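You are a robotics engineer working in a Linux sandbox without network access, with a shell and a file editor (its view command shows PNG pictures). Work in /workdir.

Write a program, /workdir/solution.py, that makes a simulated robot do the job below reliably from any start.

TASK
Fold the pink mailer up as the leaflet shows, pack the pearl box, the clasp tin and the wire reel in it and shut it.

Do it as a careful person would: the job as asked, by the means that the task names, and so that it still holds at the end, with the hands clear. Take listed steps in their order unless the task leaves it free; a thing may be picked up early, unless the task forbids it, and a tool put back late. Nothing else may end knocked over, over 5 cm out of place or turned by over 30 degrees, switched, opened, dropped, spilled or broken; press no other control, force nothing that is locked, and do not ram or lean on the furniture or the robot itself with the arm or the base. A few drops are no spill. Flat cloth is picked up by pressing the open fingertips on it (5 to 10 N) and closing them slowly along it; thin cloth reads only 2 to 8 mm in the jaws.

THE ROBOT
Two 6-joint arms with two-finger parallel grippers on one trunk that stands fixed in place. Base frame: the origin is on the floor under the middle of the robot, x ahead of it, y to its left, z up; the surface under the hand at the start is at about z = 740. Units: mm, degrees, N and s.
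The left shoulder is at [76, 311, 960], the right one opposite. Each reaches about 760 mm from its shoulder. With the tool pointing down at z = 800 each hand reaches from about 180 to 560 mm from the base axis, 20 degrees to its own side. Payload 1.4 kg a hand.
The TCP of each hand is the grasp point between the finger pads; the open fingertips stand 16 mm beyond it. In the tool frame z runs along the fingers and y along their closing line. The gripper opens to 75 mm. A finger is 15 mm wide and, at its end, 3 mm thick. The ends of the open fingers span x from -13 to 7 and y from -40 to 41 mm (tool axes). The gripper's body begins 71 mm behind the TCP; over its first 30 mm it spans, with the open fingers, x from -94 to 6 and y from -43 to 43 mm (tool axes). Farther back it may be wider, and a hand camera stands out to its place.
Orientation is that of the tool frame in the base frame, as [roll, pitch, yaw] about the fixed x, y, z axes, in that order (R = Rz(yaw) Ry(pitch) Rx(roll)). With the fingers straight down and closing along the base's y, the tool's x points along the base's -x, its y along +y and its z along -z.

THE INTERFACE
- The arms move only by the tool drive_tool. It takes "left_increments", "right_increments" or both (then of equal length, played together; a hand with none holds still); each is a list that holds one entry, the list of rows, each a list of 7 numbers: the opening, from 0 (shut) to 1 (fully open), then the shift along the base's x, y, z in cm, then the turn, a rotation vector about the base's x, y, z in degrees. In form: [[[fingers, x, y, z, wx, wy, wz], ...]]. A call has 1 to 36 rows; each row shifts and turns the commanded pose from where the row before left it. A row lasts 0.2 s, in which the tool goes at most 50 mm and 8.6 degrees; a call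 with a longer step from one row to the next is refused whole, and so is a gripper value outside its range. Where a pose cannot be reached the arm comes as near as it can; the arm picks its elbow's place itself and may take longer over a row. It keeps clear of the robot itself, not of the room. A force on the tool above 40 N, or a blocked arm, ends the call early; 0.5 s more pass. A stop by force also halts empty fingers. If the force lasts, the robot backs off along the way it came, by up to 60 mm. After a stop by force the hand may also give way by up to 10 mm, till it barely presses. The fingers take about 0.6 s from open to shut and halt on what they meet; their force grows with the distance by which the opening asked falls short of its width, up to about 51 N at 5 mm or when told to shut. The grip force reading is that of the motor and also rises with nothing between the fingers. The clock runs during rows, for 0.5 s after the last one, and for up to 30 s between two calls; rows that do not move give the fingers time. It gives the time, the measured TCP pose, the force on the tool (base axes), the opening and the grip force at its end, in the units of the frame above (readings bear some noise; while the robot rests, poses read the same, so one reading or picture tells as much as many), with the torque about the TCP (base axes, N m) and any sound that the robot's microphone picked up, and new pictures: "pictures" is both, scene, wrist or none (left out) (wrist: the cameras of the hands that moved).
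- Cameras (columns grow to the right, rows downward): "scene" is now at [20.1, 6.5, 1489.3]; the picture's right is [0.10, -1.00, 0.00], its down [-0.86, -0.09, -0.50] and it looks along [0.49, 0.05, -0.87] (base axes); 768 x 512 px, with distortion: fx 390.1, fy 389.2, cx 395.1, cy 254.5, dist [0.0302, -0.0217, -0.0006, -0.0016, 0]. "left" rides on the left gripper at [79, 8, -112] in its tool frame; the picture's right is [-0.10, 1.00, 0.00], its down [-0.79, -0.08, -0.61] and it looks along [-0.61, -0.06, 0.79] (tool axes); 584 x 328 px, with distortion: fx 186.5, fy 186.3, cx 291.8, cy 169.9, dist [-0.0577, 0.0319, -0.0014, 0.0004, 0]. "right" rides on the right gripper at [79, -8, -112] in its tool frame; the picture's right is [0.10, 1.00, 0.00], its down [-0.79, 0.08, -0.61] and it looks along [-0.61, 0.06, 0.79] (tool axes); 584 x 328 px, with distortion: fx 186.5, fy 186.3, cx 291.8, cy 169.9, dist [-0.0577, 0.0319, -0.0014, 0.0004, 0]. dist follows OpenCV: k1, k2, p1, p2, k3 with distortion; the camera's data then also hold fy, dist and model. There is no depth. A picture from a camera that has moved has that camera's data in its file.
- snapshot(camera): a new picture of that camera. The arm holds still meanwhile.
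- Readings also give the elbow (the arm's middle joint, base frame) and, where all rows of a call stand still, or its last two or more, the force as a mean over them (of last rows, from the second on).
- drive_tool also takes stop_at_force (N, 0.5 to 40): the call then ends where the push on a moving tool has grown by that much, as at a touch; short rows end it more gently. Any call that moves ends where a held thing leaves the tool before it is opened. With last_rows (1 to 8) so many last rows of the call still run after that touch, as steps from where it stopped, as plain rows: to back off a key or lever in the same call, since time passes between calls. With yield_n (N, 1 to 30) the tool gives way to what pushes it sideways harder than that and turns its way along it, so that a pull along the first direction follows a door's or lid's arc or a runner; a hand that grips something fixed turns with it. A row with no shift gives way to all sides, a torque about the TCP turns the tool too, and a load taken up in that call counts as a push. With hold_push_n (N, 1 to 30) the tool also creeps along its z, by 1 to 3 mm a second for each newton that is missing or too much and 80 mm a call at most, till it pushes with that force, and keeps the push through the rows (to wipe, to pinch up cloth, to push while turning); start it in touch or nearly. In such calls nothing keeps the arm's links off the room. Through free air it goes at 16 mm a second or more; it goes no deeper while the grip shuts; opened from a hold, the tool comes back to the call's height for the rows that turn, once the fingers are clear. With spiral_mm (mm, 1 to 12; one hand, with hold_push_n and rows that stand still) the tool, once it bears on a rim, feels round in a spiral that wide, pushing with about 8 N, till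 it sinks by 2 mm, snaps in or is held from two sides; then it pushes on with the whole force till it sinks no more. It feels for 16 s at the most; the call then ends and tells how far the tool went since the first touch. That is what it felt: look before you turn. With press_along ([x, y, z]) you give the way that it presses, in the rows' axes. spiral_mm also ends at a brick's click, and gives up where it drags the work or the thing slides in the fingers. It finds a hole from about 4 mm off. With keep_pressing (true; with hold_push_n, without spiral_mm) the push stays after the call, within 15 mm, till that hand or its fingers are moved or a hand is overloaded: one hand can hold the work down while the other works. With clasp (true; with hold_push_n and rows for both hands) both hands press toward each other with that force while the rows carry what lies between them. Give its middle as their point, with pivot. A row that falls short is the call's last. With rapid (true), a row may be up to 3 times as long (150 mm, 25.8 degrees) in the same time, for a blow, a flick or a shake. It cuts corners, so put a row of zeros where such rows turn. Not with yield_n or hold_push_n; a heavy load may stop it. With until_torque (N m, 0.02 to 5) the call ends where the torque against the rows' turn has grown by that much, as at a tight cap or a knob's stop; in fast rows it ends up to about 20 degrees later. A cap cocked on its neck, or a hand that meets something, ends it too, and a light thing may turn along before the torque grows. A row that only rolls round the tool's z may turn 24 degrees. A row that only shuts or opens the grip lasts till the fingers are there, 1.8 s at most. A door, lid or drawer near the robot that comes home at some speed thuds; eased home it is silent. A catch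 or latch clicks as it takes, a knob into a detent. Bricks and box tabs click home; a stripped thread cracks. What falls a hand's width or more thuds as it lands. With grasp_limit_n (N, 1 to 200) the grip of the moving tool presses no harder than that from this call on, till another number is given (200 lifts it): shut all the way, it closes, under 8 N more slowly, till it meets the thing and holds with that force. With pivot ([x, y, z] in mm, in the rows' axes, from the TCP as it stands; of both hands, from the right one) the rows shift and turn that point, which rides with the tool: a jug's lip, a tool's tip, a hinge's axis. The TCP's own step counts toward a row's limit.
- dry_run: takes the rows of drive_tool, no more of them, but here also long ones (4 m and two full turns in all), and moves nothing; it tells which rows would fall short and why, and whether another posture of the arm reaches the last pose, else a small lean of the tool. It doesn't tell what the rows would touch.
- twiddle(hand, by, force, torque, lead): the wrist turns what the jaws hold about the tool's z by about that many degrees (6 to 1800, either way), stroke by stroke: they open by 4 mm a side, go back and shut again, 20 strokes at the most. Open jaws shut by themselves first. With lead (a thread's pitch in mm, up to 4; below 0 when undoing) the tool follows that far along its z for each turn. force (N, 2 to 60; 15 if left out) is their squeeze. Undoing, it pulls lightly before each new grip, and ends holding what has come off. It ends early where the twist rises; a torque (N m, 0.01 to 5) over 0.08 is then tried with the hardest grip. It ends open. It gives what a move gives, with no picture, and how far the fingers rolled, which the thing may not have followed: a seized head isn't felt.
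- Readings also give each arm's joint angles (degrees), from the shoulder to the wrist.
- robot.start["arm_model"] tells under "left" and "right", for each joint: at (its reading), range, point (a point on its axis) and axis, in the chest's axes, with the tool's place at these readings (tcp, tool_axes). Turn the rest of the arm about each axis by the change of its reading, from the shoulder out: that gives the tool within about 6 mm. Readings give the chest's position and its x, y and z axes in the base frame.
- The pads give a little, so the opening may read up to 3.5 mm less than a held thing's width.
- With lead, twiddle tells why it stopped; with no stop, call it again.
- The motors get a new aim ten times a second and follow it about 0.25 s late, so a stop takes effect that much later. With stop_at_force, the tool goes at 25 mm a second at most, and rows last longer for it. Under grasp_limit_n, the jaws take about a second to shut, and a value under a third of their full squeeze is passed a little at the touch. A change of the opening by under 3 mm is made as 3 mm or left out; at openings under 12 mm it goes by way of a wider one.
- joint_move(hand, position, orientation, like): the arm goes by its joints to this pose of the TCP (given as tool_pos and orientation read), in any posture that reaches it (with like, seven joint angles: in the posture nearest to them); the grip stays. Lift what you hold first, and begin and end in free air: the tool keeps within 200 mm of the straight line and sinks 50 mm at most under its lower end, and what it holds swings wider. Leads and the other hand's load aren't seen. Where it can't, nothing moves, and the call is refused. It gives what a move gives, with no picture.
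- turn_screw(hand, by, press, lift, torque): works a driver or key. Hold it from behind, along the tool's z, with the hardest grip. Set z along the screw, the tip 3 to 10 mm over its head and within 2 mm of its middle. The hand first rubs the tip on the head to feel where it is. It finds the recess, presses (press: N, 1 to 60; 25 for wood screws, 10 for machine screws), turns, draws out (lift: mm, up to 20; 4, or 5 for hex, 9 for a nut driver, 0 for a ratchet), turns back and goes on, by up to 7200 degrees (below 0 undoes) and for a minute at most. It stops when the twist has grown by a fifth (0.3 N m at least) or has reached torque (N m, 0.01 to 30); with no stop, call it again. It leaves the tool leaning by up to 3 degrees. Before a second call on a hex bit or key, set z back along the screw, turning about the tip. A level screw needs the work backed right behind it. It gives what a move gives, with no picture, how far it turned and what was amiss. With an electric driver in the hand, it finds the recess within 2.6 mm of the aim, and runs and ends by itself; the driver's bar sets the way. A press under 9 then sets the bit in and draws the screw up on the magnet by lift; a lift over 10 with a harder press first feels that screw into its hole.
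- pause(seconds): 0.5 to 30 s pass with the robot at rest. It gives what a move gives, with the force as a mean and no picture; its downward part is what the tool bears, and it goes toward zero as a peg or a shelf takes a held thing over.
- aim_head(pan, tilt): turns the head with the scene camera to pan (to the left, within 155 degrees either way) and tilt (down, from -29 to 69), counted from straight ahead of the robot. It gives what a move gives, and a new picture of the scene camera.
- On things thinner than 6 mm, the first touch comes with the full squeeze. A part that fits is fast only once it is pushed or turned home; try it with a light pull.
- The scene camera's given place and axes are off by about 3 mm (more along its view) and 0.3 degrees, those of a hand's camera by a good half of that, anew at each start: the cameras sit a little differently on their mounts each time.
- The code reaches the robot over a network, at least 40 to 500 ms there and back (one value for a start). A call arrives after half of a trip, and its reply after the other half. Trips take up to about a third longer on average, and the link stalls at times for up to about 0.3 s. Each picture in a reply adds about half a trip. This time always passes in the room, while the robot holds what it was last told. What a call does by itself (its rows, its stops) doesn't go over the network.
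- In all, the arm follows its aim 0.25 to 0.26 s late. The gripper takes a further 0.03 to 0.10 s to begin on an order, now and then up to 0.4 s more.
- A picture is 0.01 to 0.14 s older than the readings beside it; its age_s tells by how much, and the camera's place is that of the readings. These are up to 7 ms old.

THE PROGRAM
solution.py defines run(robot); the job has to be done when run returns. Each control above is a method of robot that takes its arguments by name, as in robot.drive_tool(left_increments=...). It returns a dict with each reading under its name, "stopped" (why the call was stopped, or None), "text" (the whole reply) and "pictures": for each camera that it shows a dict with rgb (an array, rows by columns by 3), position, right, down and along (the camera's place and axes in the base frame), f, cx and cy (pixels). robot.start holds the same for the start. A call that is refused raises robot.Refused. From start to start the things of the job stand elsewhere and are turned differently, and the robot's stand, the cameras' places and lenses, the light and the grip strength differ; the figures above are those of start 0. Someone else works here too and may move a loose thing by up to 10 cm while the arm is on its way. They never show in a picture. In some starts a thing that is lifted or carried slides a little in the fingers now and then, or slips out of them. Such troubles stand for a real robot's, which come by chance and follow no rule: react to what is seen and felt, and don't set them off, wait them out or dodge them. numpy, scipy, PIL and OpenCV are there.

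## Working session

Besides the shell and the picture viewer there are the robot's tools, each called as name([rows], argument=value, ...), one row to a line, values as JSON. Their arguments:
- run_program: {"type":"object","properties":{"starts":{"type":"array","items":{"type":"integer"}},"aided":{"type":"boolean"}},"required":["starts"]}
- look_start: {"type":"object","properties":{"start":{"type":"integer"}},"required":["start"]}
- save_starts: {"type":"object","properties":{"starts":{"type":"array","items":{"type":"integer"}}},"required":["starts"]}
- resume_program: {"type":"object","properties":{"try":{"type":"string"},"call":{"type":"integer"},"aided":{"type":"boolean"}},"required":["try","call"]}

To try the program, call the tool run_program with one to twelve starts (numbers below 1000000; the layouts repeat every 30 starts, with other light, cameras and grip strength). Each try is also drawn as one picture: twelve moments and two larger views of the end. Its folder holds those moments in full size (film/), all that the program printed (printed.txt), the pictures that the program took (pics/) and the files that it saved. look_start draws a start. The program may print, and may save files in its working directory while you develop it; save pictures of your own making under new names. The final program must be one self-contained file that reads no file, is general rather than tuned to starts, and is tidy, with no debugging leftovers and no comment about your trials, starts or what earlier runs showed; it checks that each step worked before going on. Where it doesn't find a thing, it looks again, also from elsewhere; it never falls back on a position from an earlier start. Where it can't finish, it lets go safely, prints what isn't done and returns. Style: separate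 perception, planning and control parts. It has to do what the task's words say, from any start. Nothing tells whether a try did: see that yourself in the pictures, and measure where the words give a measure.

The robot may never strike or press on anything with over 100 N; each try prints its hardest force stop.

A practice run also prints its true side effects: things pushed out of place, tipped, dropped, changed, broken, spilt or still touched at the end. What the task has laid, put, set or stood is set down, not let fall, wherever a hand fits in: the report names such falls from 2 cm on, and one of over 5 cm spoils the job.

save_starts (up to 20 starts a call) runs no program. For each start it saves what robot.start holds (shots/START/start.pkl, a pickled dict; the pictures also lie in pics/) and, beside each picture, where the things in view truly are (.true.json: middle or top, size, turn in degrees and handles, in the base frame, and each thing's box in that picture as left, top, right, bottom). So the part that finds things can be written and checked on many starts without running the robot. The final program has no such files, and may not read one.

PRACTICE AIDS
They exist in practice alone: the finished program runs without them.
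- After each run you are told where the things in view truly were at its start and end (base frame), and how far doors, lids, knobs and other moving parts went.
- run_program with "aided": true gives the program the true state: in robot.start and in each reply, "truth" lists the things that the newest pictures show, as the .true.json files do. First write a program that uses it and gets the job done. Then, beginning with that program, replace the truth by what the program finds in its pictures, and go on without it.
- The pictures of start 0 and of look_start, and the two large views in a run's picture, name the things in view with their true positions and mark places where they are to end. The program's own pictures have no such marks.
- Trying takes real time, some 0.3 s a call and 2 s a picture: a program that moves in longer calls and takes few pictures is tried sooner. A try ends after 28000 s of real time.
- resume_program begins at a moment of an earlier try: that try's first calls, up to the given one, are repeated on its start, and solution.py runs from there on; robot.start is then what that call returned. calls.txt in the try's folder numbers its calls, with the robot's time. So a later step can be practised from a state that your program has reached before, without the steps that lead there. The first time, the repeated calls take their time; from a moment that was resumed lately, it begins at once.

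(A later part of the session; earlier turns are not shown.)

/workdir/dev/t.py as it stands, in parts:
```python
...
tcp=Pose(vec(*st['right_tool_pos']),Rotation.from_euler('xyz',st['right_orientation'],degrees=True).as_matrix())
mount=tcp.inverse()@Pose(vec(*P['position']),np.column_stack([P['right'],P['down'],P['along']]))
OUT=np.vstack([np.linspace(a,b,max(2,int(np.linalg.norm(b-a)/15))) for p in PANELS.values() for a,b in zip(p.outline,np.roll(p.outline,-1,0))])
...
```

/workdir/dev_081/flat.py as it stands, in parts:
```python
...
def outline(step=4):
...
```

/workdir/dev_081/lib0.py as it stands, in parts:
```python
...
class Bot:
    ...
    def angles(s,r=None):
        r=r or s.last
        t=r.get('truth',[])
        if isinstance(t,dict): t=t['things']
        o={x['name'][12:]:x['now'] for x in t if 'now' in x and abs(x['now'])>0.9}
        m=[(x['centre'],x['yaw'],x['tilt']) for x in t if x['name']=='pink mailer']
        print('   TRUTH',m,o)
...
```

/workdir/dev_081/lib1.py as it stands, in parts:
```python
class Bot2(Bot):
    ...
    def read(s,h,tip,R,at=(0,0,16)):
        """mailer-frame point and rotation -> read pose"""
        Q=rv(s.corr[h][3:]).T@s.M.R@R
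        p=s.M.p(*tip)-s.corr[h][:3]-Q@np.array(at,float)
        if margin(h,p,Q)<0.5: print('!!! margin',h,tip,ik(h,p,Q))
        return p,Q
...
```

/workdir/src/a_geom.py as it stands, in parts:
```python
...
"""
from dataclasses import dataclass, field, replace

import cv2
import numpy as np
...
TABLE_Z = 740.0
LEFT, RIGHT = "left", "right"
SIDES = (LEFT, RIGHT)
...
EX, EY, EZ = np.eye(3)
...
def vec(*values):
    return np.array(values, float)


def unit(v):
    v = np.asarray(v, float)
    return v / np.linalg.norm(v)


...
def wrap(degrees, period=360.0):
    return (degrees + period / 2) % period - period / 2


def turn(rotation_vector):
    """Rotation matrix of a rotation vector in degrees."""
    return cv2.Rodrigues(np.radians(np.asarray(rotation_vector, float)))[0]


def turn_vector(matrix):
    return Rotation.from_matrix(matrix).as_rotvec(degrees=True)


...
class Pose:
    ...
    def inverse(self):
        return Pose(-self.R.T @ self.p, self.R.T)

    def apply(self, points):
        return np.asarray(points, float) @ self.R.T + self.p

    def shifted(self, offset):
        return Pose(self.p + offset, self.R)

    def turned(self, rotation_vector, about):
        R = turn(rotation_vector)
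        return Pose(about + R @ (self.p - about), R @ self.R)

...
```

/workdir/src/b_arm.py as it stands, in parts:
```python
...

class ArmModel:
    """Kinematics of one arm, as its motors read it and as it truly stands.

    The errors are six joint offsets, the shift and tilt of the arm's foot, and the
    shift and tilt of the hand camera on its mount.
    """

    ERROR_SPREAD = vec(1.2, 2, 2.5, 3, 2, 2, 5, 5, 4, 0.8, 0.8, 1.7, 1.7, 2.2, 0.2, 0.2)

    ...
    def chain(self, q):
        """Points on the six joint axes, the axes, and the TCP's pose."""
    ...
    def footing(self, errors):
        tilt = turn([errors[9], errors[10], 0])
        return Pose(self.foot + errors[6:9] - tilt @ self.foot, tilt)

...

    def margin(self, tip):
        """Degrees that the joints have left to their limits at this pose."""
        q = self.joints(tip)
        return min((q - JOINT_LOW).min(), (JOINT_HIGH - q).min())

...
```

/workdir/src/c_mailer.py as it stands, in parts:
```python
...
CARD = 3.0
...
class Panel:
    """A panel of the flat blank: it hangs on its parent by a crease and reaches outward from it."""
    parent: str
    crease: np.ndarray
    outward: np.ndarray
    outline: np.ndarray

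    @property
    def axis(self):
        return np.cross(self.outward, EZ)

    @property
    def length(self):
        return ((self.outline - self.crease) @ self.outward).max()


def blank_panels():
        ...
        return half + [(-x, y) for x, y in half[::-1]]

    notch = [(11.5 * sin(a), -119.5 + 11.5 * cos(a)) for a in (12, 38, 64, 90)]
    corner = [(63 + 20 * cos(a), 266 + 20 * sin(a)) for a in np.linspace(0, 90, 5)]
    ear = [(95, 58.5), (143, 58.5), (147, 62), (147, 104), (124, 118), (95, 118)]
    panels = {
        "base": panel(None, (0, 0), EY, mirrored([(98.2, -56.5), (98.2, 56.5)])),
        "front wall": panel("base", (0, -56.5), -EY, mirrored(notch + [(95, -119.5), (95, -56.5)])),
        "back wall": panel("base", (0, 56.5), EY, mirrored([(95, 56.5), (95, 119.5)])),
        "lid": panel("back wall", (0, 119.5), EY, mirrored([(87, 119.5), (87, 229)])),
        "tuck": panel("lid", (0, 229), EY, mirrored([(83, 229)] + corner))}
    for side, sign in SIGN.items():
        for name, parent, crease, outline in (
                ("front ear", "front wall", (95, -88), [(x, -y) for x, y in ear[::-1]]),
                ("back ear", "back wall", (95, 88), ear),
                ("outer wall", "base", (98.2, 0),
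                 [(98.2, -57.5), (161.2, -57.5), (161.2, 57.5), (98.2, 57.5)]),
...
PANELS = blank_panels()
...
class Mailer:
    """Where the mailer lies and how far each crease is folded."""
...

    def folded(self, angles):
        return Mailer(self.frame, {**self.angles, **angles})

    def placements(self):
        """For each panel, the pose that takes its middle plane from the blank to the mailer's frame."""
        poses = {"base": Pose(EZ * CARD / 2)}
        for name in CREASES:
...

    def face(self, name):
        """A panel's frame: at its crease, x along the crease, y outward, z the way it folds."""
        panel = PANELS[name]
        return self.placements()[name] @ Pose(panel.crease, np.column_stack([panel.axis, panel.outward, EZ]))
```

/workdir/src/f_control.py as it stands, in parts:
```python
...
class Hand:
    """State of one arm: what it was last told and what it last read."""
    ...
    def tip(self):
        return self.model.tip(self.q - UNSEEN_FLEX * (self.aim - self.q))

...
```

```bash
cd /workdir; cat > src/d_perception.py <<'EOF'
# ======================================================================================
# Perception
# ======================================================================================

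class Picture:
    """An undistorted picture as maps of colour, with its camera and the pixels that are clear."""

    def __init__(self, shot):
        self.lens = np.array([[shot["f"], 0, shot["cx"]], [0, shot["fy"], shot["cy"]], [0, 0, 1]])
        axes = Rotation.from_matrix(np.column_stack([shot["right"], shot["down"], shot["along"]]))
        self.camera = Pose(vec(*shot["position"]), axes.as_matrix())
        rgb = np.asarray(shot["rgb"], np.float32)
        size = [-(-n // 16) * 16 for n in rgb.shape[1::-1]]
        maps = cv2.initUndistortRectifyMap(self.lens, vec(*shot["dist"]), None, self.lens, size, cv2.CV_32FC1)
        inside = cv2.remap(np.ones(rgb.shape[:2], np.uint8), *maps, cv2.INTER_NEAREST)
        self.clear = cv2.erode(inside, np.ones((5, 5), np.uint8))
        rgb = cv2.GaussianBlur(cv2.remap(rgb, *maps, cv2.INTER_LINEAR), (0, 0), 0.6)
        red, green, blue = np.log(rgb + 8).transpose(2, 0, 1)
        self.light, self.warmth = (red + green + blue) / 3, red - blue
        magenta = red + blue - 2 * green
        card = cv2.erode((abs(magenta - 0.4) < 0.17).astype(np.uint8), np.ones((5, 5), np.uint8)) > 0
        level = np.median(magenta[card]) if card.sum() > 300 else 0.38
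        self.pink = np.clip((magenta - level + 0.36) / 0.3, 0, 1) * (self.warmth > -0.3)

    def project(self, points, camera=None):
        """Pixels of points; those behind the camera land far outside the picture."""
        local = (camera or self.camera).inverse().apply(points)
        return local[..., :2] / np.maximum(local[..., 2:], 4) * self.lens.diagonal()[:2] + self.lens[:2, 2]

    def at_height(self, pixel, z):
        ray = self.camera.R @ np.linalg.solve(self.lens, vec(*pixel, 1))
        return self.camera.p + ray * (z - self.camera.p[2]) / ray[2]

    def sample(self, values, points):
        return map_coordinates(values, np.moveaxis(self.project(points), -1, 0)[::-1], order=1)

    def hide(self, bodies):
        """Marks the pixels that convex bodies may cover."""
        for points in bodies:
            if self.camera.inverse().apply(points)[:, 2].max() > 15:
                cv2.fillConvexPoly(self.clear, cv2.convexHull(self.project(points).astype(np.int32)), 0)


class View:
    """A window of a picture in which a drawing of a model is compared with a map of what is seen."""

    def __init__(self, picture, seen, around, margin):
        pixels, limit = picture.project(around), np.array(seen.shape[::-1])
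        self.low = np.clip((pixels.min(0) - margin) // 16 * 16, 0, limit - 16).astype(int)
        high = np.clip((pixels.max(0) + margin) // 16 * 16 + 16, self.low + 16, limit).astype(int)
        window = np.s_[self.low[1]:high[1], self.low[0]:high[0]]
        self.picture, self.levels = picture, {}
        self.seen, self.clear = seen[window].astype(np.float32), picture.clear[window].astype(np.float32)

    def misfit(self, layers, grain):
        """Drawing less picture, at `grain` pixels a cell. A layer is polygons and their value."""
        size = (self.seen.shape[1] // grain, self.seen.shape[0] // grain)
        if grain not in self.levels:
            self.levels[grain] = [cv2.resize(a, size, interpolation=cv2.INTER_AREA)
                                  for a in (self.seen * self.clear, self.clear)]
        seen, clear = self.levels[grain]
        canvas = np.zeros((size[1] * 4, size[0] * 4), np.uint8)
        for polygons, value in layers:
            corners = ((polygons - self.low + 0.5) * 4 / grain - 0.5) * 16
            cv2.fillPoly(canvas, corners.round().astype(np.int32), 255 * value, cv2.LINE_8, 4)
        drawn = cv2.resize(canvas, size, interpolation=cv2.INTER_AREA) * np.float32(1 / 255)
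        return cv2.GaussianBlur(drawn * clear - seen, (0, 0), 1.0).ravel()


def fit(misfit, spread, step, grains):
    """Robust Gauss-Newton from coarse to fine: the best offsets and what the pictures tell of them.

    `step` is the change of each offset that moves the drawing by about a pixel.
    """
    offsets, prior = np.zeros(len(spread)), np.diag(1 / vec(*spread) ** 2)
    for grain in grains:
        steps = 0.7 * grain * vec(*step)
        for _ in range(7):
            error = misfit(offsets, grain)
            slopes = np.array([misfit(offsets + d, grain) - misfit(offsets - d, grain)
                               for d in np.diag(steps)]) / (2 * steps[:, None])
            weighted = slopes * (3 / (1 + (error / 0.35) ** 2))
            information = weighted @ slopes.T
            change = np.linalg.solve(information + prior, -weighted @ error - prior @ offsets)
            offsets = offsets + np.clip(1.2 * change, -3 * steps, 3 * steps)
            if (abs(change) < 0.15 * steps).all():
                break
    return offsets, information


class MailerDrawing:
    """Draws the mailer as a camera sees it: pink faces, and cut edges that are not pink."""

    ORIGIN = vec(-240, -130)

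    def __init__(self):
        self.chart = np.full((430, 480), -1, np.int32)
        for index, panel in enumerate(PANELS.values()):
            cv2.fillPoly(self.chart, [(panel.outline[:, :2] - self.ORIGIN).round().astype(np.int32)], index)
        self.outlines, owners, cuts = [], [], []
        for index, (name, panel) in enumerate(PANELS.items()):
            corners = panel.outline
            points = np.vstack([np.linspace(a, b, int(np.linalg.norm(b - a) / 14) + 1, endpoint=False)
                                for a, b in zip(corners, np.roll(corners, -1, 0))])
            self.outlines.append(np.array([points + EZ * CARD / 2, points - EZ * CARD / 2]))
            joined = [p for n, p in PANELS.items() if p.parent and name in (n, p.parent)]
            for a, b in zip(points, np.roll(points, -1, 0)):
                if not any(abs((vec(a, b) - p.crease) @ p.outward).max() < 0.1 for p in joined):
                    owners.append(index)
                    cuts.append([a + EZ * CARD / 2, b + EZ * CARD / 2, b - EZ * CARD / 2, a - EZ * CARD / 2])
        self.owners, self.cuts = np.array(owners), np.array(cuts)

    def layers(self, mailer, picture, camera=None):
        poses = [mailer.frame @ pose for pose in mailer.placements().values()]
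        camera = camera or picture.camera
        faces = [(face[None], 1) for pose, outline in zip(poses, self.outlines)
                 for face in picture.project(pose.apply(outline), camera)]
        origins, axes = np.array([pose.p for pose in poses]), np.array([pose.R for pose in poses])
        cuts = self.cuts @ axes[self.owners].transpose(0, 2, 1) + origins[self.owners, None]
        outward = np.cross(cuts[:, 1] - cuts[:, 0], cuts[:, 0] - cuts[:, 3])
        outward /= np.linalg.norm(outward, axis=1, keepdims=True)
        middles = cuts.mean(1) + outward
        facing = ((camera.p - middles) * outward).sum(1) > 0
        cuts, middles = cuts[facing], middles[facing]
        starts, eye = (middles - origins[:, None]) @ axes, (camera.p - origins[:, None]) @ axes
        share = starts[..., 2] / (starts[..., 2] - eye[..., 2] + 1e-9)
        hits = starts[..., :2] + share[..., None] * (eye - starts)[..., :2] - self.ORIGIN
        hits = np.clip(hits, 0, (479, 429)).round().astype(int)
        struck = self.chart[hits[..., 1], hits[..., 0]] == np.arange(len(poses))[:, None]
        hidden = (struck & (share > 0) & (share < 1)).any(0)
        return faces + [(picture.project(cuts[~hidden], camera), 0)]


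DRAWING = MailerDrawing()


def mailer_view(picture, mailer, margin=40):
    return View(picture, picture.pink, mailer.corners(), margin)


def mailer_misfit(views, mailer, grain):
    return np.concatenate([view.misfit(DRAWING.layers(mailer, view.picture), grain) for view in views])


def mailer_cost(views, mailer, grain=2):
    return np.log1p((mailer_misfit(views, mailer, grain) / 0.35) ** 2).sum()


def fit_mailer(views, mailer, creases=(), grains=(4, 2, 1)):
    """The mailer moved on the table, and folded at the given creases, to match the pictures."""
    def changed(x):
        moved = Mailer(mailer.frame.turned(EZ * x[2], mailer.frame.p).shifted(vec(x[0], x[1], 0)), mailer.angles)
        return moved.folded({name: mailer.angles[name] + by for name, by in zip(creases, x[3:])})

    levers = [max(PANELS[name].length, {"back wall": 150, "lid": 130}.get(name, 50)) for name in creases]
    offsets, _ = fit(lambda x, grain: mailer_misfit(views, changed(x), grain),
                     [40, 40, 15] + [10] * len(creases), [2, 2, 0.8] + [150 / r for r in levers], grains)
    return changed(offsets)


def search_mailer(picture, mailer, yaws):
    """Looks for the mailer, folded as given, all over the picture and at all these headings."""
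    card = cv2.morphologyEx((picture.pink > 0.5) * picture.clear, cv2.MORPH_OPEN, np.ones((3, 3), np.uint8))
    count, _, stats, middles = cv2.connectedComponentsWithStats(card)
    if count < 2 or stats[1:, cv2.CC_STAT_AREA].max() < 1500:
        return None
    corners = mailer.placed(Pose(np.zeros(3))).corners()
    middle = (corners.min(0) + corners.max(0)) / 2
    spot = picture.at_height(middles[1 + stats[1:, cv2.CC_STAT_AREA].argmax()], TABLE_Z + middle[2])
    views = [View(picture, picture.pink, spot[None], 180)]
    guesses = [mailer.placed(on_table(*(spot - turn(EZ * yaw) @ middle)[:2], yaw)) for yaw in yaws]
    guesses = [fit_mailer(views, guess, grains=(8, 4)) for guess in guesses]
    return fit_mailer(views, min(guesses, key=lambda guess: mailer_cost(views, guess)), grains=(2, 1))


def scan_crease(views, mailer, name, angles):
    return min((mailer.folded({name: angle}) for angle in angles), key=lambda m: mailer_cost(views, m))


def mismatch(view, mailer):
    """Share of the mailer's area in the picture that the model fails to explain."""
    wrong = abs(view.misfit(DRAWING.layers(mailer, view.picture), 2)) > 0.6
    return 4 * wrong.sum() / max((view.seen * view.clear).sum(), 500)
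EOF
python3 - <<'EOF'
import re
p='/workdir/src/c_mailer.py'; s=open(p).read()
s=s.replace('''    def folded(self, angles):
        return Mailer(self.frame, {**self.angles, **angles})
''','''    def folded(self, angles):
        return Mailer(self.frame, {**self.angles, **angles})

    def placed(self, frame):
        return Mailer(frame, self.angles)
''')
s=s.replace('''    def face(self, name):
        """A panel's frame: at its crease, x along the crease, y outward, z the way it folds."""
        panel = PANELS[name]
        return self.placements()[name] @ Pose(panel.crease, np.column_stack([panel.axis, panel.outward, EZ]))
''','''    def corners(self):
        return self.frame.apply(np.vstack([pose.apply(PANELS[name].outline)
                                           for name, pose in self.placements().items()]))
''')
s=s.replace('''    @property
    def axis(self):
        return np.cross(self.outward, EZ)
''','''    @property
    def axis(self):
        return vec(self.outward[1], -self.outward[0], 0)
''')
open(p,'w').write(s)
p='/workdir/src/a_geom.py'; s=open(p).read()
s=s.rstrip('\n')+'''


def on_table(x, y, yaw):
    return Pose(vec(x, y, TABLE_Z), turn(EZ * yaw))


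def yaw_of(pose):
    return np.degrees(np.arctan2(pose.R[1, 0], pose.R[0, 0]))


'''
open(p,'w').write(s)
EOF
cat > dev/p0.py <<'EOF'
import pickle,glob,time,json,os
exec(''.join(open('/workdir/src/'+f).read() for f in ('a_geom.py','b_arm.py','c_mailer.py','d_perception.py')))
np.set_printoptions(precision=1, suppress=True, linewidth=200)
def things(r):
    t=r.get('truth',[]); return {x['name']:x for x in (t['things'] if isinstance(t,dict) else t)}
def load(run): return pickle.load(open(glob.glob(f'/workdir/runs/{run}*/log.pkl')[0],'rb'))
def overlay(view,mailer,shot=None,k=3,camera=None):
    lay=DRAWING.layers(mailer,view.picture,camera); e=view.misfit(lay,1).reshape(view.seen.shape)
    z=cv2.GaussianBlur(view.seen*view.clear,(0,0),1.0); im=np.dstack([view.clear*0.25,e+z,z]); p=view.picture
    w=np.s_[view.low[1]:view.low[1]+z.shape[0],view.low[0]:view.low[0]+z.shape[1]]
    g=np.exp(p.light[w])/200; g=np.dstack([g*np.exp(-p.warmth[w]/2),g*(1-0.25*p.pink[w]),g*np.exp(p.warmth[w]/2)])*(0.6+0.4*view.clear[...,None])
    return cv2.resize((np.clip(np.hstack([g,im]),0,1)*255).astype(np.uint8),None,fx=k,fy=k,interpolation=cv2.INTER_LINEAR)
def sheet(ims,cols,f='/workdir/pics/t.png'):
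    H=max(i.shape[0] for i in ims); W=max(i.shape[1] for i in ims); ims=[np.pad(i,((0,H-i.shape[0]),(0,W-i.shape[1]),(0,0))) for i in ims]
    while len(ims)%cols: ims.append(ims[0]*0)
    cv2.imwrite(f,np.vstack([np.hstack(ims[i:i+cols]) for i in range(0,len(ims),cols)]))
EOF
cat > /tmp/a.py <<'EOF'
exec(open('/workdir/dev/p0.py').read())
ims=[]
for n,p in PANELS.items():
    o=p.outline; a=(o[:,0]*np.roll(o[:,1],-1)-o[:,1]*np.roll(o[:,0],-1)).sum()
    if a<0: print('cw',n)
for s in (0,1,2,3,12,19):
    L=pickle.load(open(f'runs/082_start{s}/log.pkl','rb')); r=L[0]['r']; t0=time.time()
    P=Picture(r['pictures']['scene']); m=search_mailer(P,Mailer(None),range(0,360,30)); T=things(r)['pink mailer']
    v=mailer_view(P,m,10); print(s,m.frame.p[:2]-T['centre'][:2],round(wrap(yaw_of(m.frame)-T['yaw']),2),mismatch(v,m),time.time()-t0); ims.append(overlay(v,m,k=1.5))
sheet(ims,2)
EOF
python3 /tmp/a.py
```

```text
0 [1.  1.1] 0.21 0.0 1.0274229049682617
1 [1.4 3.6] -0.28 0.01088227828268904 0.9726479053497314
2 [-1.4 -3.7] 0.3 0.04301436612618668 1.0535945892333984
3 [2.2 0.9] 0.26 0.014236598753356488 0.9743473529815674
12 [-3.9  1.4] -0.05 0.0 0.9315109252929688
19 [ 1.6 -1.7] 0.04 0.017338796860469054 0.9101886749267578
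```

View /workdir/pics/t.png

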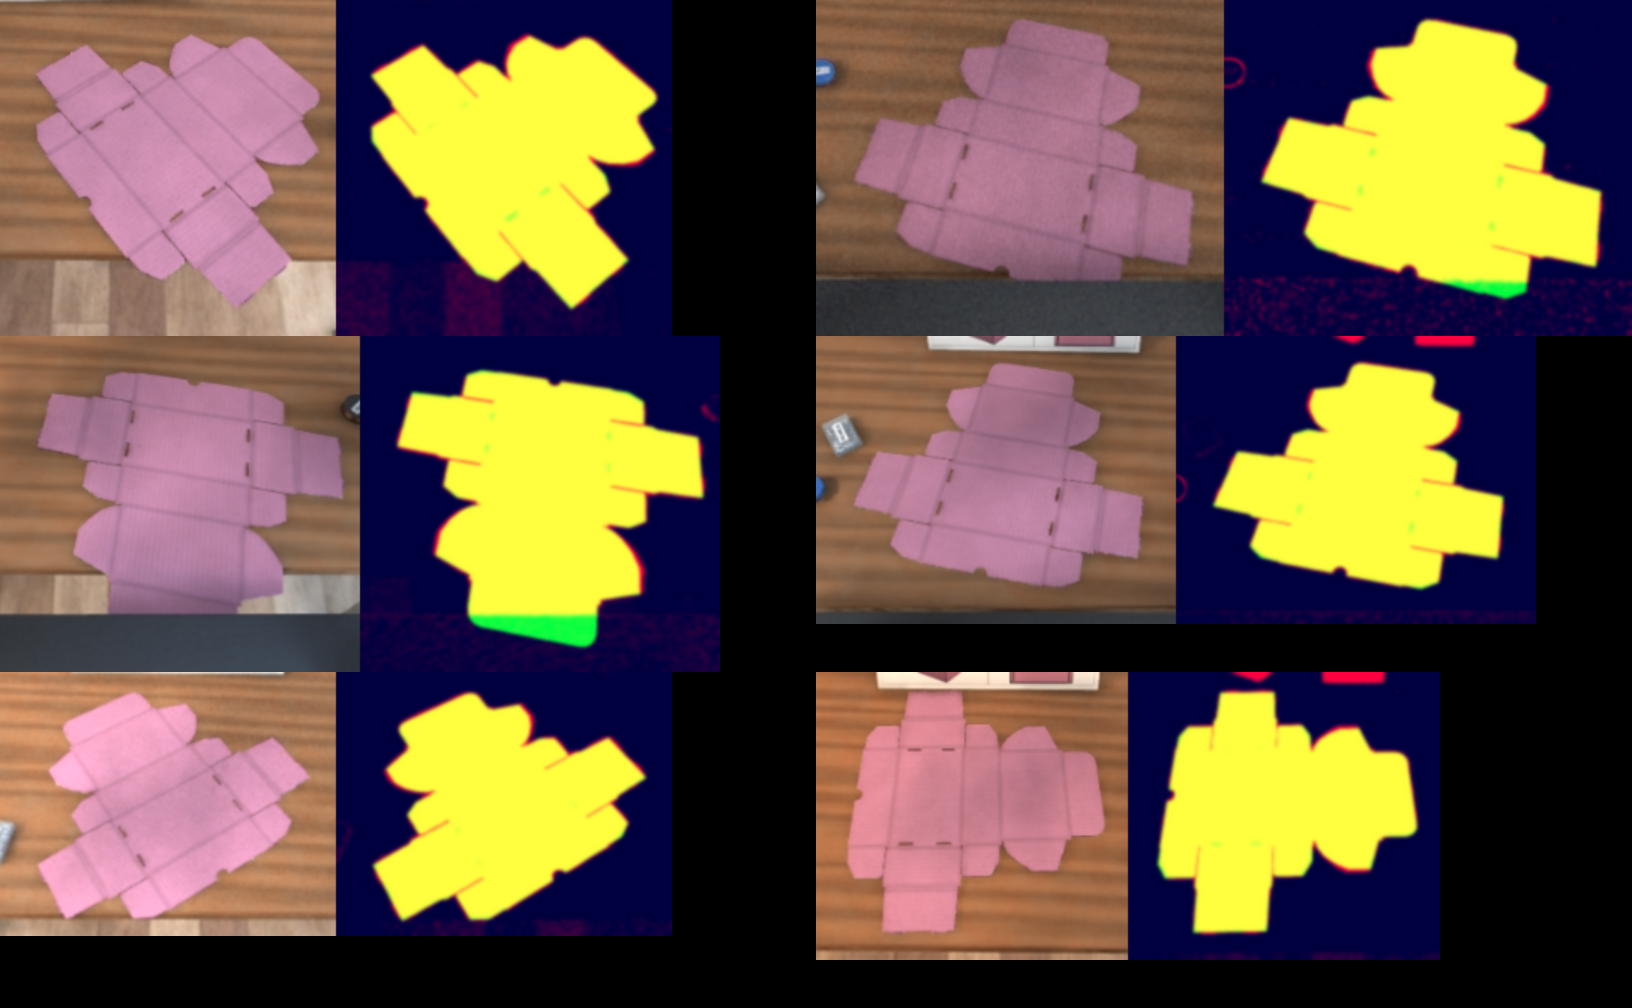

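```bash
cd /workdir; python3 - <<'EOF'
p='/workdir/src/b_arm.py'; s=open(p).read()
s=s.replace('''class ArmModel:''','''SPHERE = np.array([unit(v) for v in product((-1, 0, 1), repeat=3) if any(v)])
TRUNK = np.array(list(product((-100, 158), (-380, 380), (878, 895))), float)


def padded(points, radius):
    """Points whose convex hull is that of the given ones, grown by a radius."""
    return (np.array(points, float)[:, None] + radius * SPHERE).reshape(-1, 3)


class ArmModel:''')
s=s.replace('''    def margin(self, tip):''','''    def bodies(self, q, gap, margin):
        """Convex hulls round the two fingers, the gripper's body, and the parts behind it."""
        points, axes, _ = self.chain(q + self.errors[:6])
        _, shoulder, elbow, wrist, knuckle, _ = self.footing(self.errors).apply(points)
        hand = [padded([(x, side * (gap / 2 + y), z) for y, x, z in
                        ((0, 4, 0), (0, -5, 0), (3, 4, 0), (3, -5, 0), (0, 4, -87), (0, -88, -87),
                         (19, 4, -87), (19, -88, -87))], margin) for side in (-1, 1)]
        hand += [padded(list(product((-97, 3), (-46, 46), (-117, -87))), margin),
                 padded([(-47, 0, -130), (-47, 0, -215)], 34 + margin),
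                 padded([(0, 0, -150), (76, -8 * self.sign, -138)], 24 + margin)]
        swing_motor = knuckle - self.sign * axes[4] * 85
        return [self.tip(q).apply(part) for part in hand] + [
            padded(ends, radius + margin) for ends, radius in
            (((knuckle, swing_motor), 40), ((knuckle, wrist), 48), ((wrist, elbow), 58), ((elbow, shoulder), 58))]

    def margin(self, tip):''')
open(p,'w').write(s)
p='/workdir/src/a_geom.py'; s=open(p).read()
s=s.replace("from dataclasses import dataclass, field, replace\n","from dataclasses import dataclass, field, replace\nfrom itertools import product\n")
open(p,'w').write(s)
EOF
cat > src/d2_calibration.py <<'EOF'
@dataclass
class Sighting:
    """A camera's pose against the flat blank, as one picture shows it."""
    side: str        # None for the scene camera
    q: np.ndarray
    mount: Pose
    picture: Picture
    placing: int     # which of the blank's places it shows
    pose: Pose = None
    weight: np.ndarray = None


def nudged(pose, offsets):
    return pose @ Pose(offsets[:3], turn(offsets[3:]))


class Calibration:
    """Finds the errors of both arms and of the scene camera from pictures of the flat blank."""

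    SCENE_SPREAD = vec(3, 3, 5, 0.3, 0.3, 0.3)
    SCATTER = {True: vec(0.8, 0.8, 0.8, 0.25, 0.25, 0.25), False: vec(0.5, 0.5, 1.0, 0.03, 0.03, 0.06)}

    def __init__(self, models):
        self.models, self.scene_errors = models, np.zeros(6)
        self.placings, self.sightings = [], []

    def camera(self, sighting, errors=None):
        if sighting.side is None:
            return nudged(sighting.mount, self.scene_errors if errors is None else errors[None])
        return self.models[sighting.side].camera(sighting.q, sighting.mount, errors and errors[sighting.side])

    def measure(self, sighting, spread, grains):
        """Moves the camera till the blank, drawn where it is believed to lie, matches the picture."""
        blank, picture = Mailer(self.placings[sighting.placing]), sighting.picture
        camera = picture.camera = self.camera(sighting)
        view = mailer_view(picture, blank, 16 + 8 * grains[0])
        reach = np.linalg.norm(blank.corners() - camera.p, axis=1).mean() / picture.lens[0, 0]
        step = vec(0.7 * reach, 0.7 * reach, 1.5 * reach, *vec(45, 45, 110) / picture.lens[0, 0])
        offsets, information = fit(
            lambda x, grain: view.misfit(DRAWING.layers(blank, picture, nudged(camera, x)), grain),
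            spread, step, grains)
        picture.camera = nudged(camera, offsets)
        sighting.pose = blank.frame.inverse() @ picture.camera
        doubt = np.linalg.inv(information + np.eye(6) * 1e-4) + np.diag(self.SCATTER[bool(sighting.side)] ** 2)
        sighting.weight = np.linalg.inv(np.linalg.cholesky(doubt)) * (mismatch(view, blank) < 0.2)

    def adjust(self):
        """Solves for the errors and the blank's places that explain all sightings together."""
        def unpack(x):
            errors = {LEFT: x[:16], RIGHT: x[16:32], None: x[32:38]}
            return errors, [on_table(*place) for place in x[38:].reshape(-1, 3)]

        def residuals(x):
            errors, placings = unpack(x)
            misses = []
            for s in self.sightings:
                miss = (placings[s.placing] @ s.pose).inverse() @ self.camera(s, errors)
                misses.append(s.weight @ np.r_[miss.p, turn_vector(miss.R)])
            misses = np.array(misses)
            misses /= (1 + (misses ** 2).sum(1, keepdims=True) / 15) ** 0.35
            return np.r_[misses.ravel(), x[:38] / spread]

        spread = np.r_[ArmModel.ERROR_SPREAD, ArmModel.ERROR_SPREAD, self.SCENE_SPREAD]
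        start = np.r_[self.models[LEFT].errors, self.models[RIGHT].errors, self.scene_errors,
                      np.ravel([(*frame.p[:2], yaw_of(frame)) for frame in self.placings])]
        result = least_squares(residuals, start, x_scale="jac", ftol=1e-4, max_nfev=12)
        errors, self.placings = unpack(result.x)
        self.scene_errors = errors[None]
        for side in SIDES:
            self.models[side].errors = errors[side]
        self.result = result

    def learn(self, sightings):
        """Takes in new sightings, first roughly and then finely."""
        known = bool(self.sightings)
        self.sightings += sightings
        for rough in (not known, False):
            for s in sightings:
                spread = [12] * 3 + [4] * 3 if rough else [4] * 3 + [1.2] * 3
                self.measure(s, spread if s.side else 2 * self.SCENE_SPREAD,
                             (16, 8, 4, 2) if rough and s.side else (4, 2, 1))
            self.adjust()


EOF
cat >> dev/p0.py <<'EOF'
exec(open('/workdir/src/d2_calibration.py').read()); exec(open('/workdir/src/f_control.py').read())
def shoot(r,cam,models,cal=None,placing=0):
    H={h:Hand(h,r) for h in SIDES}; P=Picture(r['pictures'][cam])
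    s=Sighting(None,None,P.camera,P,placing) if cam=='scene' else Sighting(cam,H[cam].q,H[cam].tcp.inverse()@P.camera,P,placing)
    if cal: P.camera=cal.camera(s)
    for h in SIDES:
        B=models[h].bodies(H[h].q,H[h].gap,3 if h==cam else 8)
        P.hide(B[:3] if h==cam else B)
    P.hide([TRUNK]) if cam=='scene' else 0
    return s
EOF
cat > /tmp/a.py <<'EOF'
exec(open('/workdir/dev/p0.py').read())
ims=[]; OUT={}
for s in (0,1,2,3,12,19):
    L=pickle.load(open(f'runs/082_start{s}/log.pkl','rb')); r=L[0]['r']; t0=time.time()
    models={h:ArmModel(h) for h in SIDES}; cal=Calibration(models)
    S=shoot(r,'scene',models,cal); m=search_mailer(S.picture,Mailer(None),range(0,360,30)); T=things(r)['pink mailer']
    cal.placings.append(m.frame)
    for ks in ((1,2,3,4),(5,6,7,8,9)):
        cal.learn([S]*(ks[0]==1)+[shoot(L[k]['r'],h,models,cal) for k in ks for h in SIDES])
        print(s,round(time.time()-t0),cal.placings[0].p[:2]-T['centre'][:2],cal.scene_errors,cal.result.nfev,'chi',(cal.result.fun[:-38].reshape(-1,6)**2).sum(1).round())
        for h in SIDES: print('   ',models[h].errors)
    OUT[s]=cal
    if s==2: ims=[overlay(View(x.picture,x.picture.pink,x.picture.camera.p[None],2000),Mailer(cal.placings[0]),k=0.6) for x in cal.sightings[1:9]]+[overlay(View(S.picture,S.picture.pink,m.corners(),2000),m,k=0.45)]
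sheet(ims,2); pickle.dump({s:[(x.side,x.pose.p,x.pose.R,x.weight,x.picture.lens,x.picture.pink,x.picture.light,x.picture.clear) for x in c.sightings] for s,c in OUT.items()},open('/tmp/sight.pkl','wb'))
EOF
python3 /tmp/a.py
```

```text
0 7 [-3.5  0.6] [-1.7  4.   6.3 -0.1  0.2 -0.5] 7 chi [ 1.  8.  8.  0. 11. 13. 15.  3.  2.]
    [ 0.7  0.1 -0.2  2.6  1.3  0.9  8.7 -0.4  4.8  0.9  0.5 -1.   0.1  2.  -0.2 -0.1]
    [-0.  -1.2  0.6 -1.6 -2.   1.3 -3.1 -4.4  2.3 -1.   0.5 -0.7  1.8  2.3  0.   0.1]
0 14 [-3.4  0.4] [-1.2  4.   6.3 -0.1  0.1 -0.5] 5 chi [ 1. 12. 14.  1. 13.  7. 10.  7. 10.  5.  1.  5. 25.  6.  5.  3.  7. 10.  3.]
    [ 0.7 -0.4  0.6  1.9  1.   0.6 10.3 -0.7  9.1  1.3  0.7 -1.3 -0.2  2.4 -0.1 -0. ]
    [-0.  -1.   0.5 -2.  -1.8  1.1 -4.9 -2.7  3.4 -1.   0.6  0.5  1.5  1.1  0.   0.2]
1 7 [-2.8  3.2] [-0.4  2.9  4.1 -0.1 -0.  -0.4] 12 chi [ 0.  4.  6.  1.  3.  4. 15. 18. 15.]
    [-0.   0.4 -0.2  4.3  0.8 -3.  11.8 -4.3 -4.1  0.2 -0.6 -0.1 -1.1 -1.5 -0.1  0.1]
    [ 0.2  0.3 -0.4 -1.1 -0.6 -1.6 -7.5  3.3  2.3 -1.  -0.5 -2.1 -0.8  1.  -0.   0.1]
1 15 [-2.8  2.9] [ 0.2  2.9  4.  -0.1 -0.1 -0.5] 4 chi [ 0.  7. 12.  4.  2.  3. 12. 18. 18.  6.  4.  4.  6.  8.  6. 18.  3. 11.  2.]
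    [-0.1 -0.2  0.1  4.6  0.5 -3.2 13.5 -4.5 -5.5  0.3 -0.4  0.1 -0.2 -1.8 -0.   0.1]
    [ 0.1  0.8 -0.1 -1.9 -0.5 -1.7 -9.1  5.1  3.  -0.9 -0.7 -0.7 -1.   0.3 -0.1  0.2]
2 8 [ 8.9 -0.3] [-0.8  5.9 11.8  0.9 -0.1 -0. ] 12 chi [ 3.  4. 20. 28.  9. 22.  4.  2. 29.]
    [-0.  -2.1  0.  -0.5 -0.8  0.7  5.8 -5.6  0.2  1.7  0.2 -0.1  1.1  0.5 -0.1  0.1]
    [ 0.4  0.  -0.9 -1.2 -0.7 -3.1  0.8  3.3 -2.7 -1.2 -0.5 -2.   1.2  3.5 -0.1  0.1]
2 17 [10.   0.5] [-3.   4.6 12.7  0.9  0.   0.2] 7 chi [ 2. 19. 22. 31. 22.  3. 10. 16. 15. 16.  5.  4. 24.  5.  4. 24. 11. 13.  8.]
    [-0.6 -1.2 -0.4 -2.2 -0.6 -0.4 -1.4 -7.2  8.1  1.7  1.   1.5 -0.4 -0.8 -0.1  0.1]
    [ 0.4 -1.4  1.1 -2.4 -1.2 -2.8  4.7 -1.1  1.4 -1.4 -0.2 -3.4 -1.   6.2 -0.   0.2]
3 6 [-0.3 -2.3] [-3.6  2.5  2.2  0.   0.4 -0.3] 6 chi [ 1.  3.  4.  2.  4.  5. 16.  4.  2.]
    [-0.5  0.6  0.7 -0.7  0.2  4.3  1.9 -8.7  2.4  0.8 -0.6 -0.6  0.5 -2.2 -0.   0.1]
    [-0.2  0.6 -0.6  1.1 -2.  -1.2  2.5 -1.5 -0.9 -0.8 -1.   0.5 -1.4 -0.1  0.   0.1]
3 13 [-0.8 -2.7] [-3.6  2.9  1.9 -0.   0.4 -0.2] 4 chi [ 2.  7.  7.  6. 17.  2.  3.  7. 11.  3.  9. 11.  4. 10.  6.  2.  3. 22.  6.]
    [-0.5  0.2  0.2  0.1  0.2  4.2  0.8 -8.3 -1.   0.7 -0.3 -1.5  0.1 -1.1  0.  -0. ]
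    [-0.2 -0.4  0.9 -0.2 -2.1 -1.3  4.7 -1.6 -1.4 -0.7 -0.6  1.6 -1.9 -0.6  0.   0.2]
12 7 [ 0.5 -1.3] [ 1.2 -2.3 12.2 -0.   0.1 -0. ] 6 chi [ 0.  7.  0.  1.  4.  8. 16.  1.  3.]
    [-0.1 -0.5 -0.5 -0.8 -1.   2.3 -5.5  0.2 -1.3  1.  -0.2 -0.7  1.  -0.8 -0.2 -0.1]
    [ 0.5  0.3  0.6 -2.7  1.7 -0.1 -6.7  3.   0.5 -0.1 -0.3 -1.4 -0.7  0.6 -0.   0.1]
12 13 [ 0.4 -0.4] [ 0.7 -2.2 12.1 -0.   0.  -0.1] 4 chi [ 0. 10.  4.  6.  5.  6. 13.  4.  3.  5. 12.  1.  4.  7. 12.  3.  4.  2.  4.]
    [-0.3 -0.3  0.5 -1.8 -1.   2.  -3.9 -1.   2.   0.9 -0.3 -0.3  1.6 -2.4 -0.1 -0.1]
    [ 0.4  0.4 -0.1 -2.   1.7 -0.2 -8.1  3.  -0.1 -0.1 -0.5 -2.4  0.4  2.9 -0.   0.2]
19 7 [-10.7   2.9] [ 2.  -2.8 -2.1 -0.9 -0.4 -0.1] 7 chi [2. 2. 5. 1. 1. 6. 9. 4. 2.]
    [-0.2 -0.8  1.2  2.4 -0.6  1.5  6.   5.3 -1.6  0.4  0.1 -0.2  0.8 -1.  -0.1  0. ]
    [ -0.2  -1.7   2.4  -3.5  -1.6   0.5 -11.1   0.2   0.9  -0.1   0.6  -3.6  -0.6  -0.5   0.1  -0. ]
19 14 [-9.6  4.2] [ 1.2 -3.6 -1.4 -0.8 -0.5 -0.1] 4 chi [ 2.  3.  9.  4.  3.  4.  7.  7.  2.  6. 12.  4.  8. 11. 10. 23.  6. 20.  7.]
    [-0.4 -0.7  1.   2.4 -0.5  1.1  6.3  4.7 -1.8  0.3  0.3  0.3  0.5 -1.3 -0.1  0. ]
    [ -0.2  -1.1   1.1  -2.9  -1.6   0.4 -13.6  -1.5   2.3  -0.2   0.7  -4.7   0.7   1.9   0.2   0. ]
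```

View /workdir/pics/t.png

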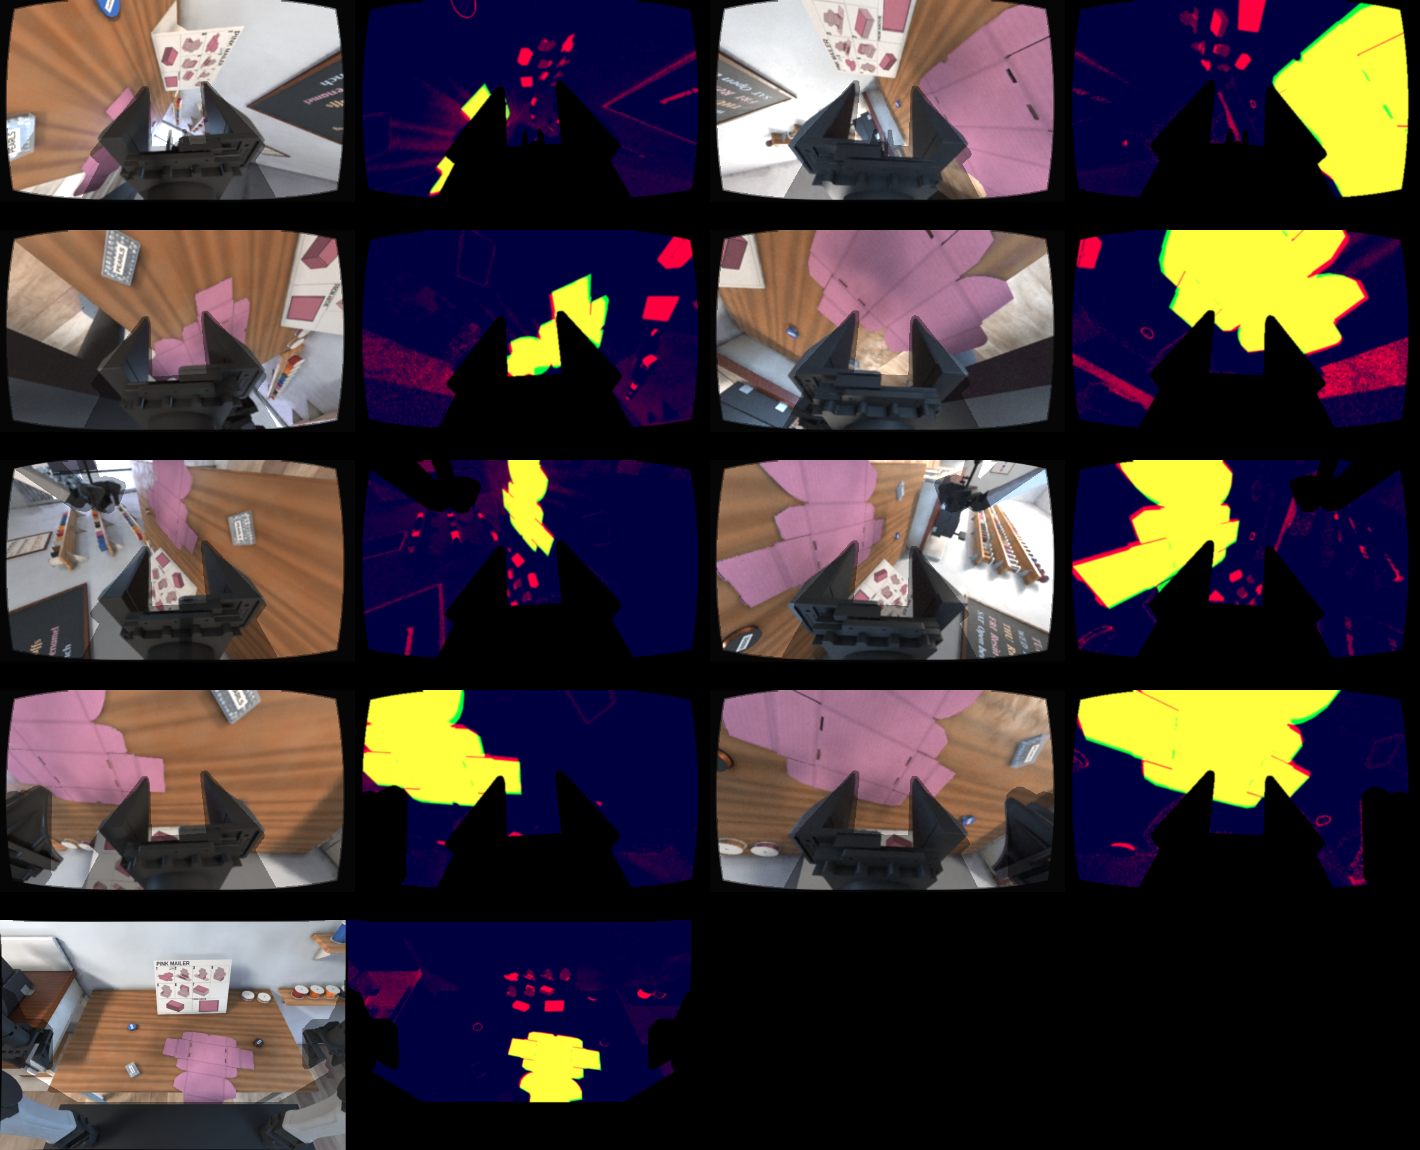

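```bash
cd /workdir; cat > /tmp/b.py <<'EOF'
exec(open('/workdir/dev/p0.py').read())
D=pickle.load(open('/tmp/sight.pkl','rb')); k=3
X,Y=np.meshgrid(np.arange(-5,245,1/k),np.arange(295,-130,-1/k)); A=np.zeros(X.shape);B=A.copy();W=A+1e-9
for s,L in D.items():
  for side,p,R,w,K,pink,light,clear in L:
    if side is None or not w.any(): continue
    for sg in (1,-1):
        P=np.stack([sg*X,Y,0*X+3],-1); l=(P-p)@R; uv=(l[...,:2]/np.maximum(l[...,2:],4)*K.diagonal()[:2]+K[:2,2]).astype(np.float32)
        d=np.linalg.norm(P-p,axis=-1); wt=((l[...,2]/d)**-1*(p[2]/d)*200/d).clip(0,3)**6*(l[...,2]>20)
        g=lambda a: cv2.remap(a.astype(np.float32),uv[...,0],uv[...,1],cv2.INTER_LINEAR)
        wt=np.nan_to_num(wt)*(g(clear)>0.99); A+=wt*g(pink); B+=wt*g(light-cv2.GaussianBlur(light,(0,0),6)); W+=wt
A/=W;B/=W; im=np.dstack([A*0.6,A*0.3,A*0.6])+(B[...,None]*2+0.3); im=(im.clip(0,1)*255).astype(np.uint8)
for n,p in PANELS.items():
    o=p.outline; cv2.polylines(im,[(np.c_[(o[:,0]+5)*k,(295-o[:,1])*k]*16).astype(np.int32)],True,(0,255,0),1,cv2.LINE_AA,4)
cv2.imwrite('pics/t.png',im)
C=max(cv2.findContours((A>0.5).astype(np.uint8),cv2.RETR_EXTERNAL,cv2.CHAIN_APPROX_NONE)[0],key=len); C=cv2.approxPolyDP(C,1.6,True)[:,0]
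print([(round(float(x/k-5),1),round(float(295-y/k),1)) for x,y in C])
EOF
python3 /tmp/b.py 2>&1 | grep -v Warn
```

```text
[(-5.0, 286.0), (-5.0, -110.3), (-0.7, -108.7), (4.0, -109.7), (8.0, -113.3), (9.7, -117.3), (12.0, -119.0), (93.0, -119.7), (98.0, -117.7), (121.0, -116.3), (139.7, -106.3), (146.7, -101.0), (146.0, -100.7), (146.7, -99.7), (147.0, -64.3), (145.3, -60.7), (146.0, -58.7), (151.3, -58.0), (160.0, -58.3), (162.3, -57.3), (163.0, -55.3), (165.0, -54.0), (183.7, -53.7), (188.7, -52.7), (197.0, -53.0), (202.3, -51.7), (206.3, -51.7), (206.3, -52.7), (225.7, -52.0), (227.7, -50.7), (229.0, -42.7), (231.0, -38.7), (231.3, -23.0), (228.7, -14.7), (229.0, 18.7), (231.3, 22.0), (231.3, 37.7), (228.7, 43.0), (228.3, 49.7), (227.0, 51.7), (224.3, 52.3), (219.3, 52.0), (185.7, 54.0), (185.3, 54.7), (165.0, 55.3), (162.7, 56.0), (160.3, 59.3), (147.0, 60.3), (146.3, 58.0), (144.7, 59.0), (146.7, 62.7), (146.3, 101.0), (145.0, 103.7), (121.3, 117.0), (116.3, 118.0), (99.7, 118.7), (97.0, 119.3), (93.7, 122.3), (95.3, 124.3), (106.7, 130.3), (117.7, 140.0), (129.0, 154.0), (137.0, 167.3), (138.7, 171.7), (138.0, 174.7), (138.7, 199.0), (137.7, 205.7), (136.7, 206.7), (129.7, 208.7), (125.0, 211.0), (123.0, 211.0), (112.3, 215.3), (94.3, 221.0), (86.7, 225.0), (86.0, 230.7), (81.0, 233.3), (80.0, 234.7), (80.7, 241.3), (80.3, 252.3), (81.0, 254.0), (82.3, 253.3), (82.3, 263.7), (81.0, 271.3), (77.0, 278.0), (69.7, 283.7), (65.7, 285.0), (55.0, 286.3), (50.0, 285.7), (46.3, 286.3), (34.0, 285.7)]
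```

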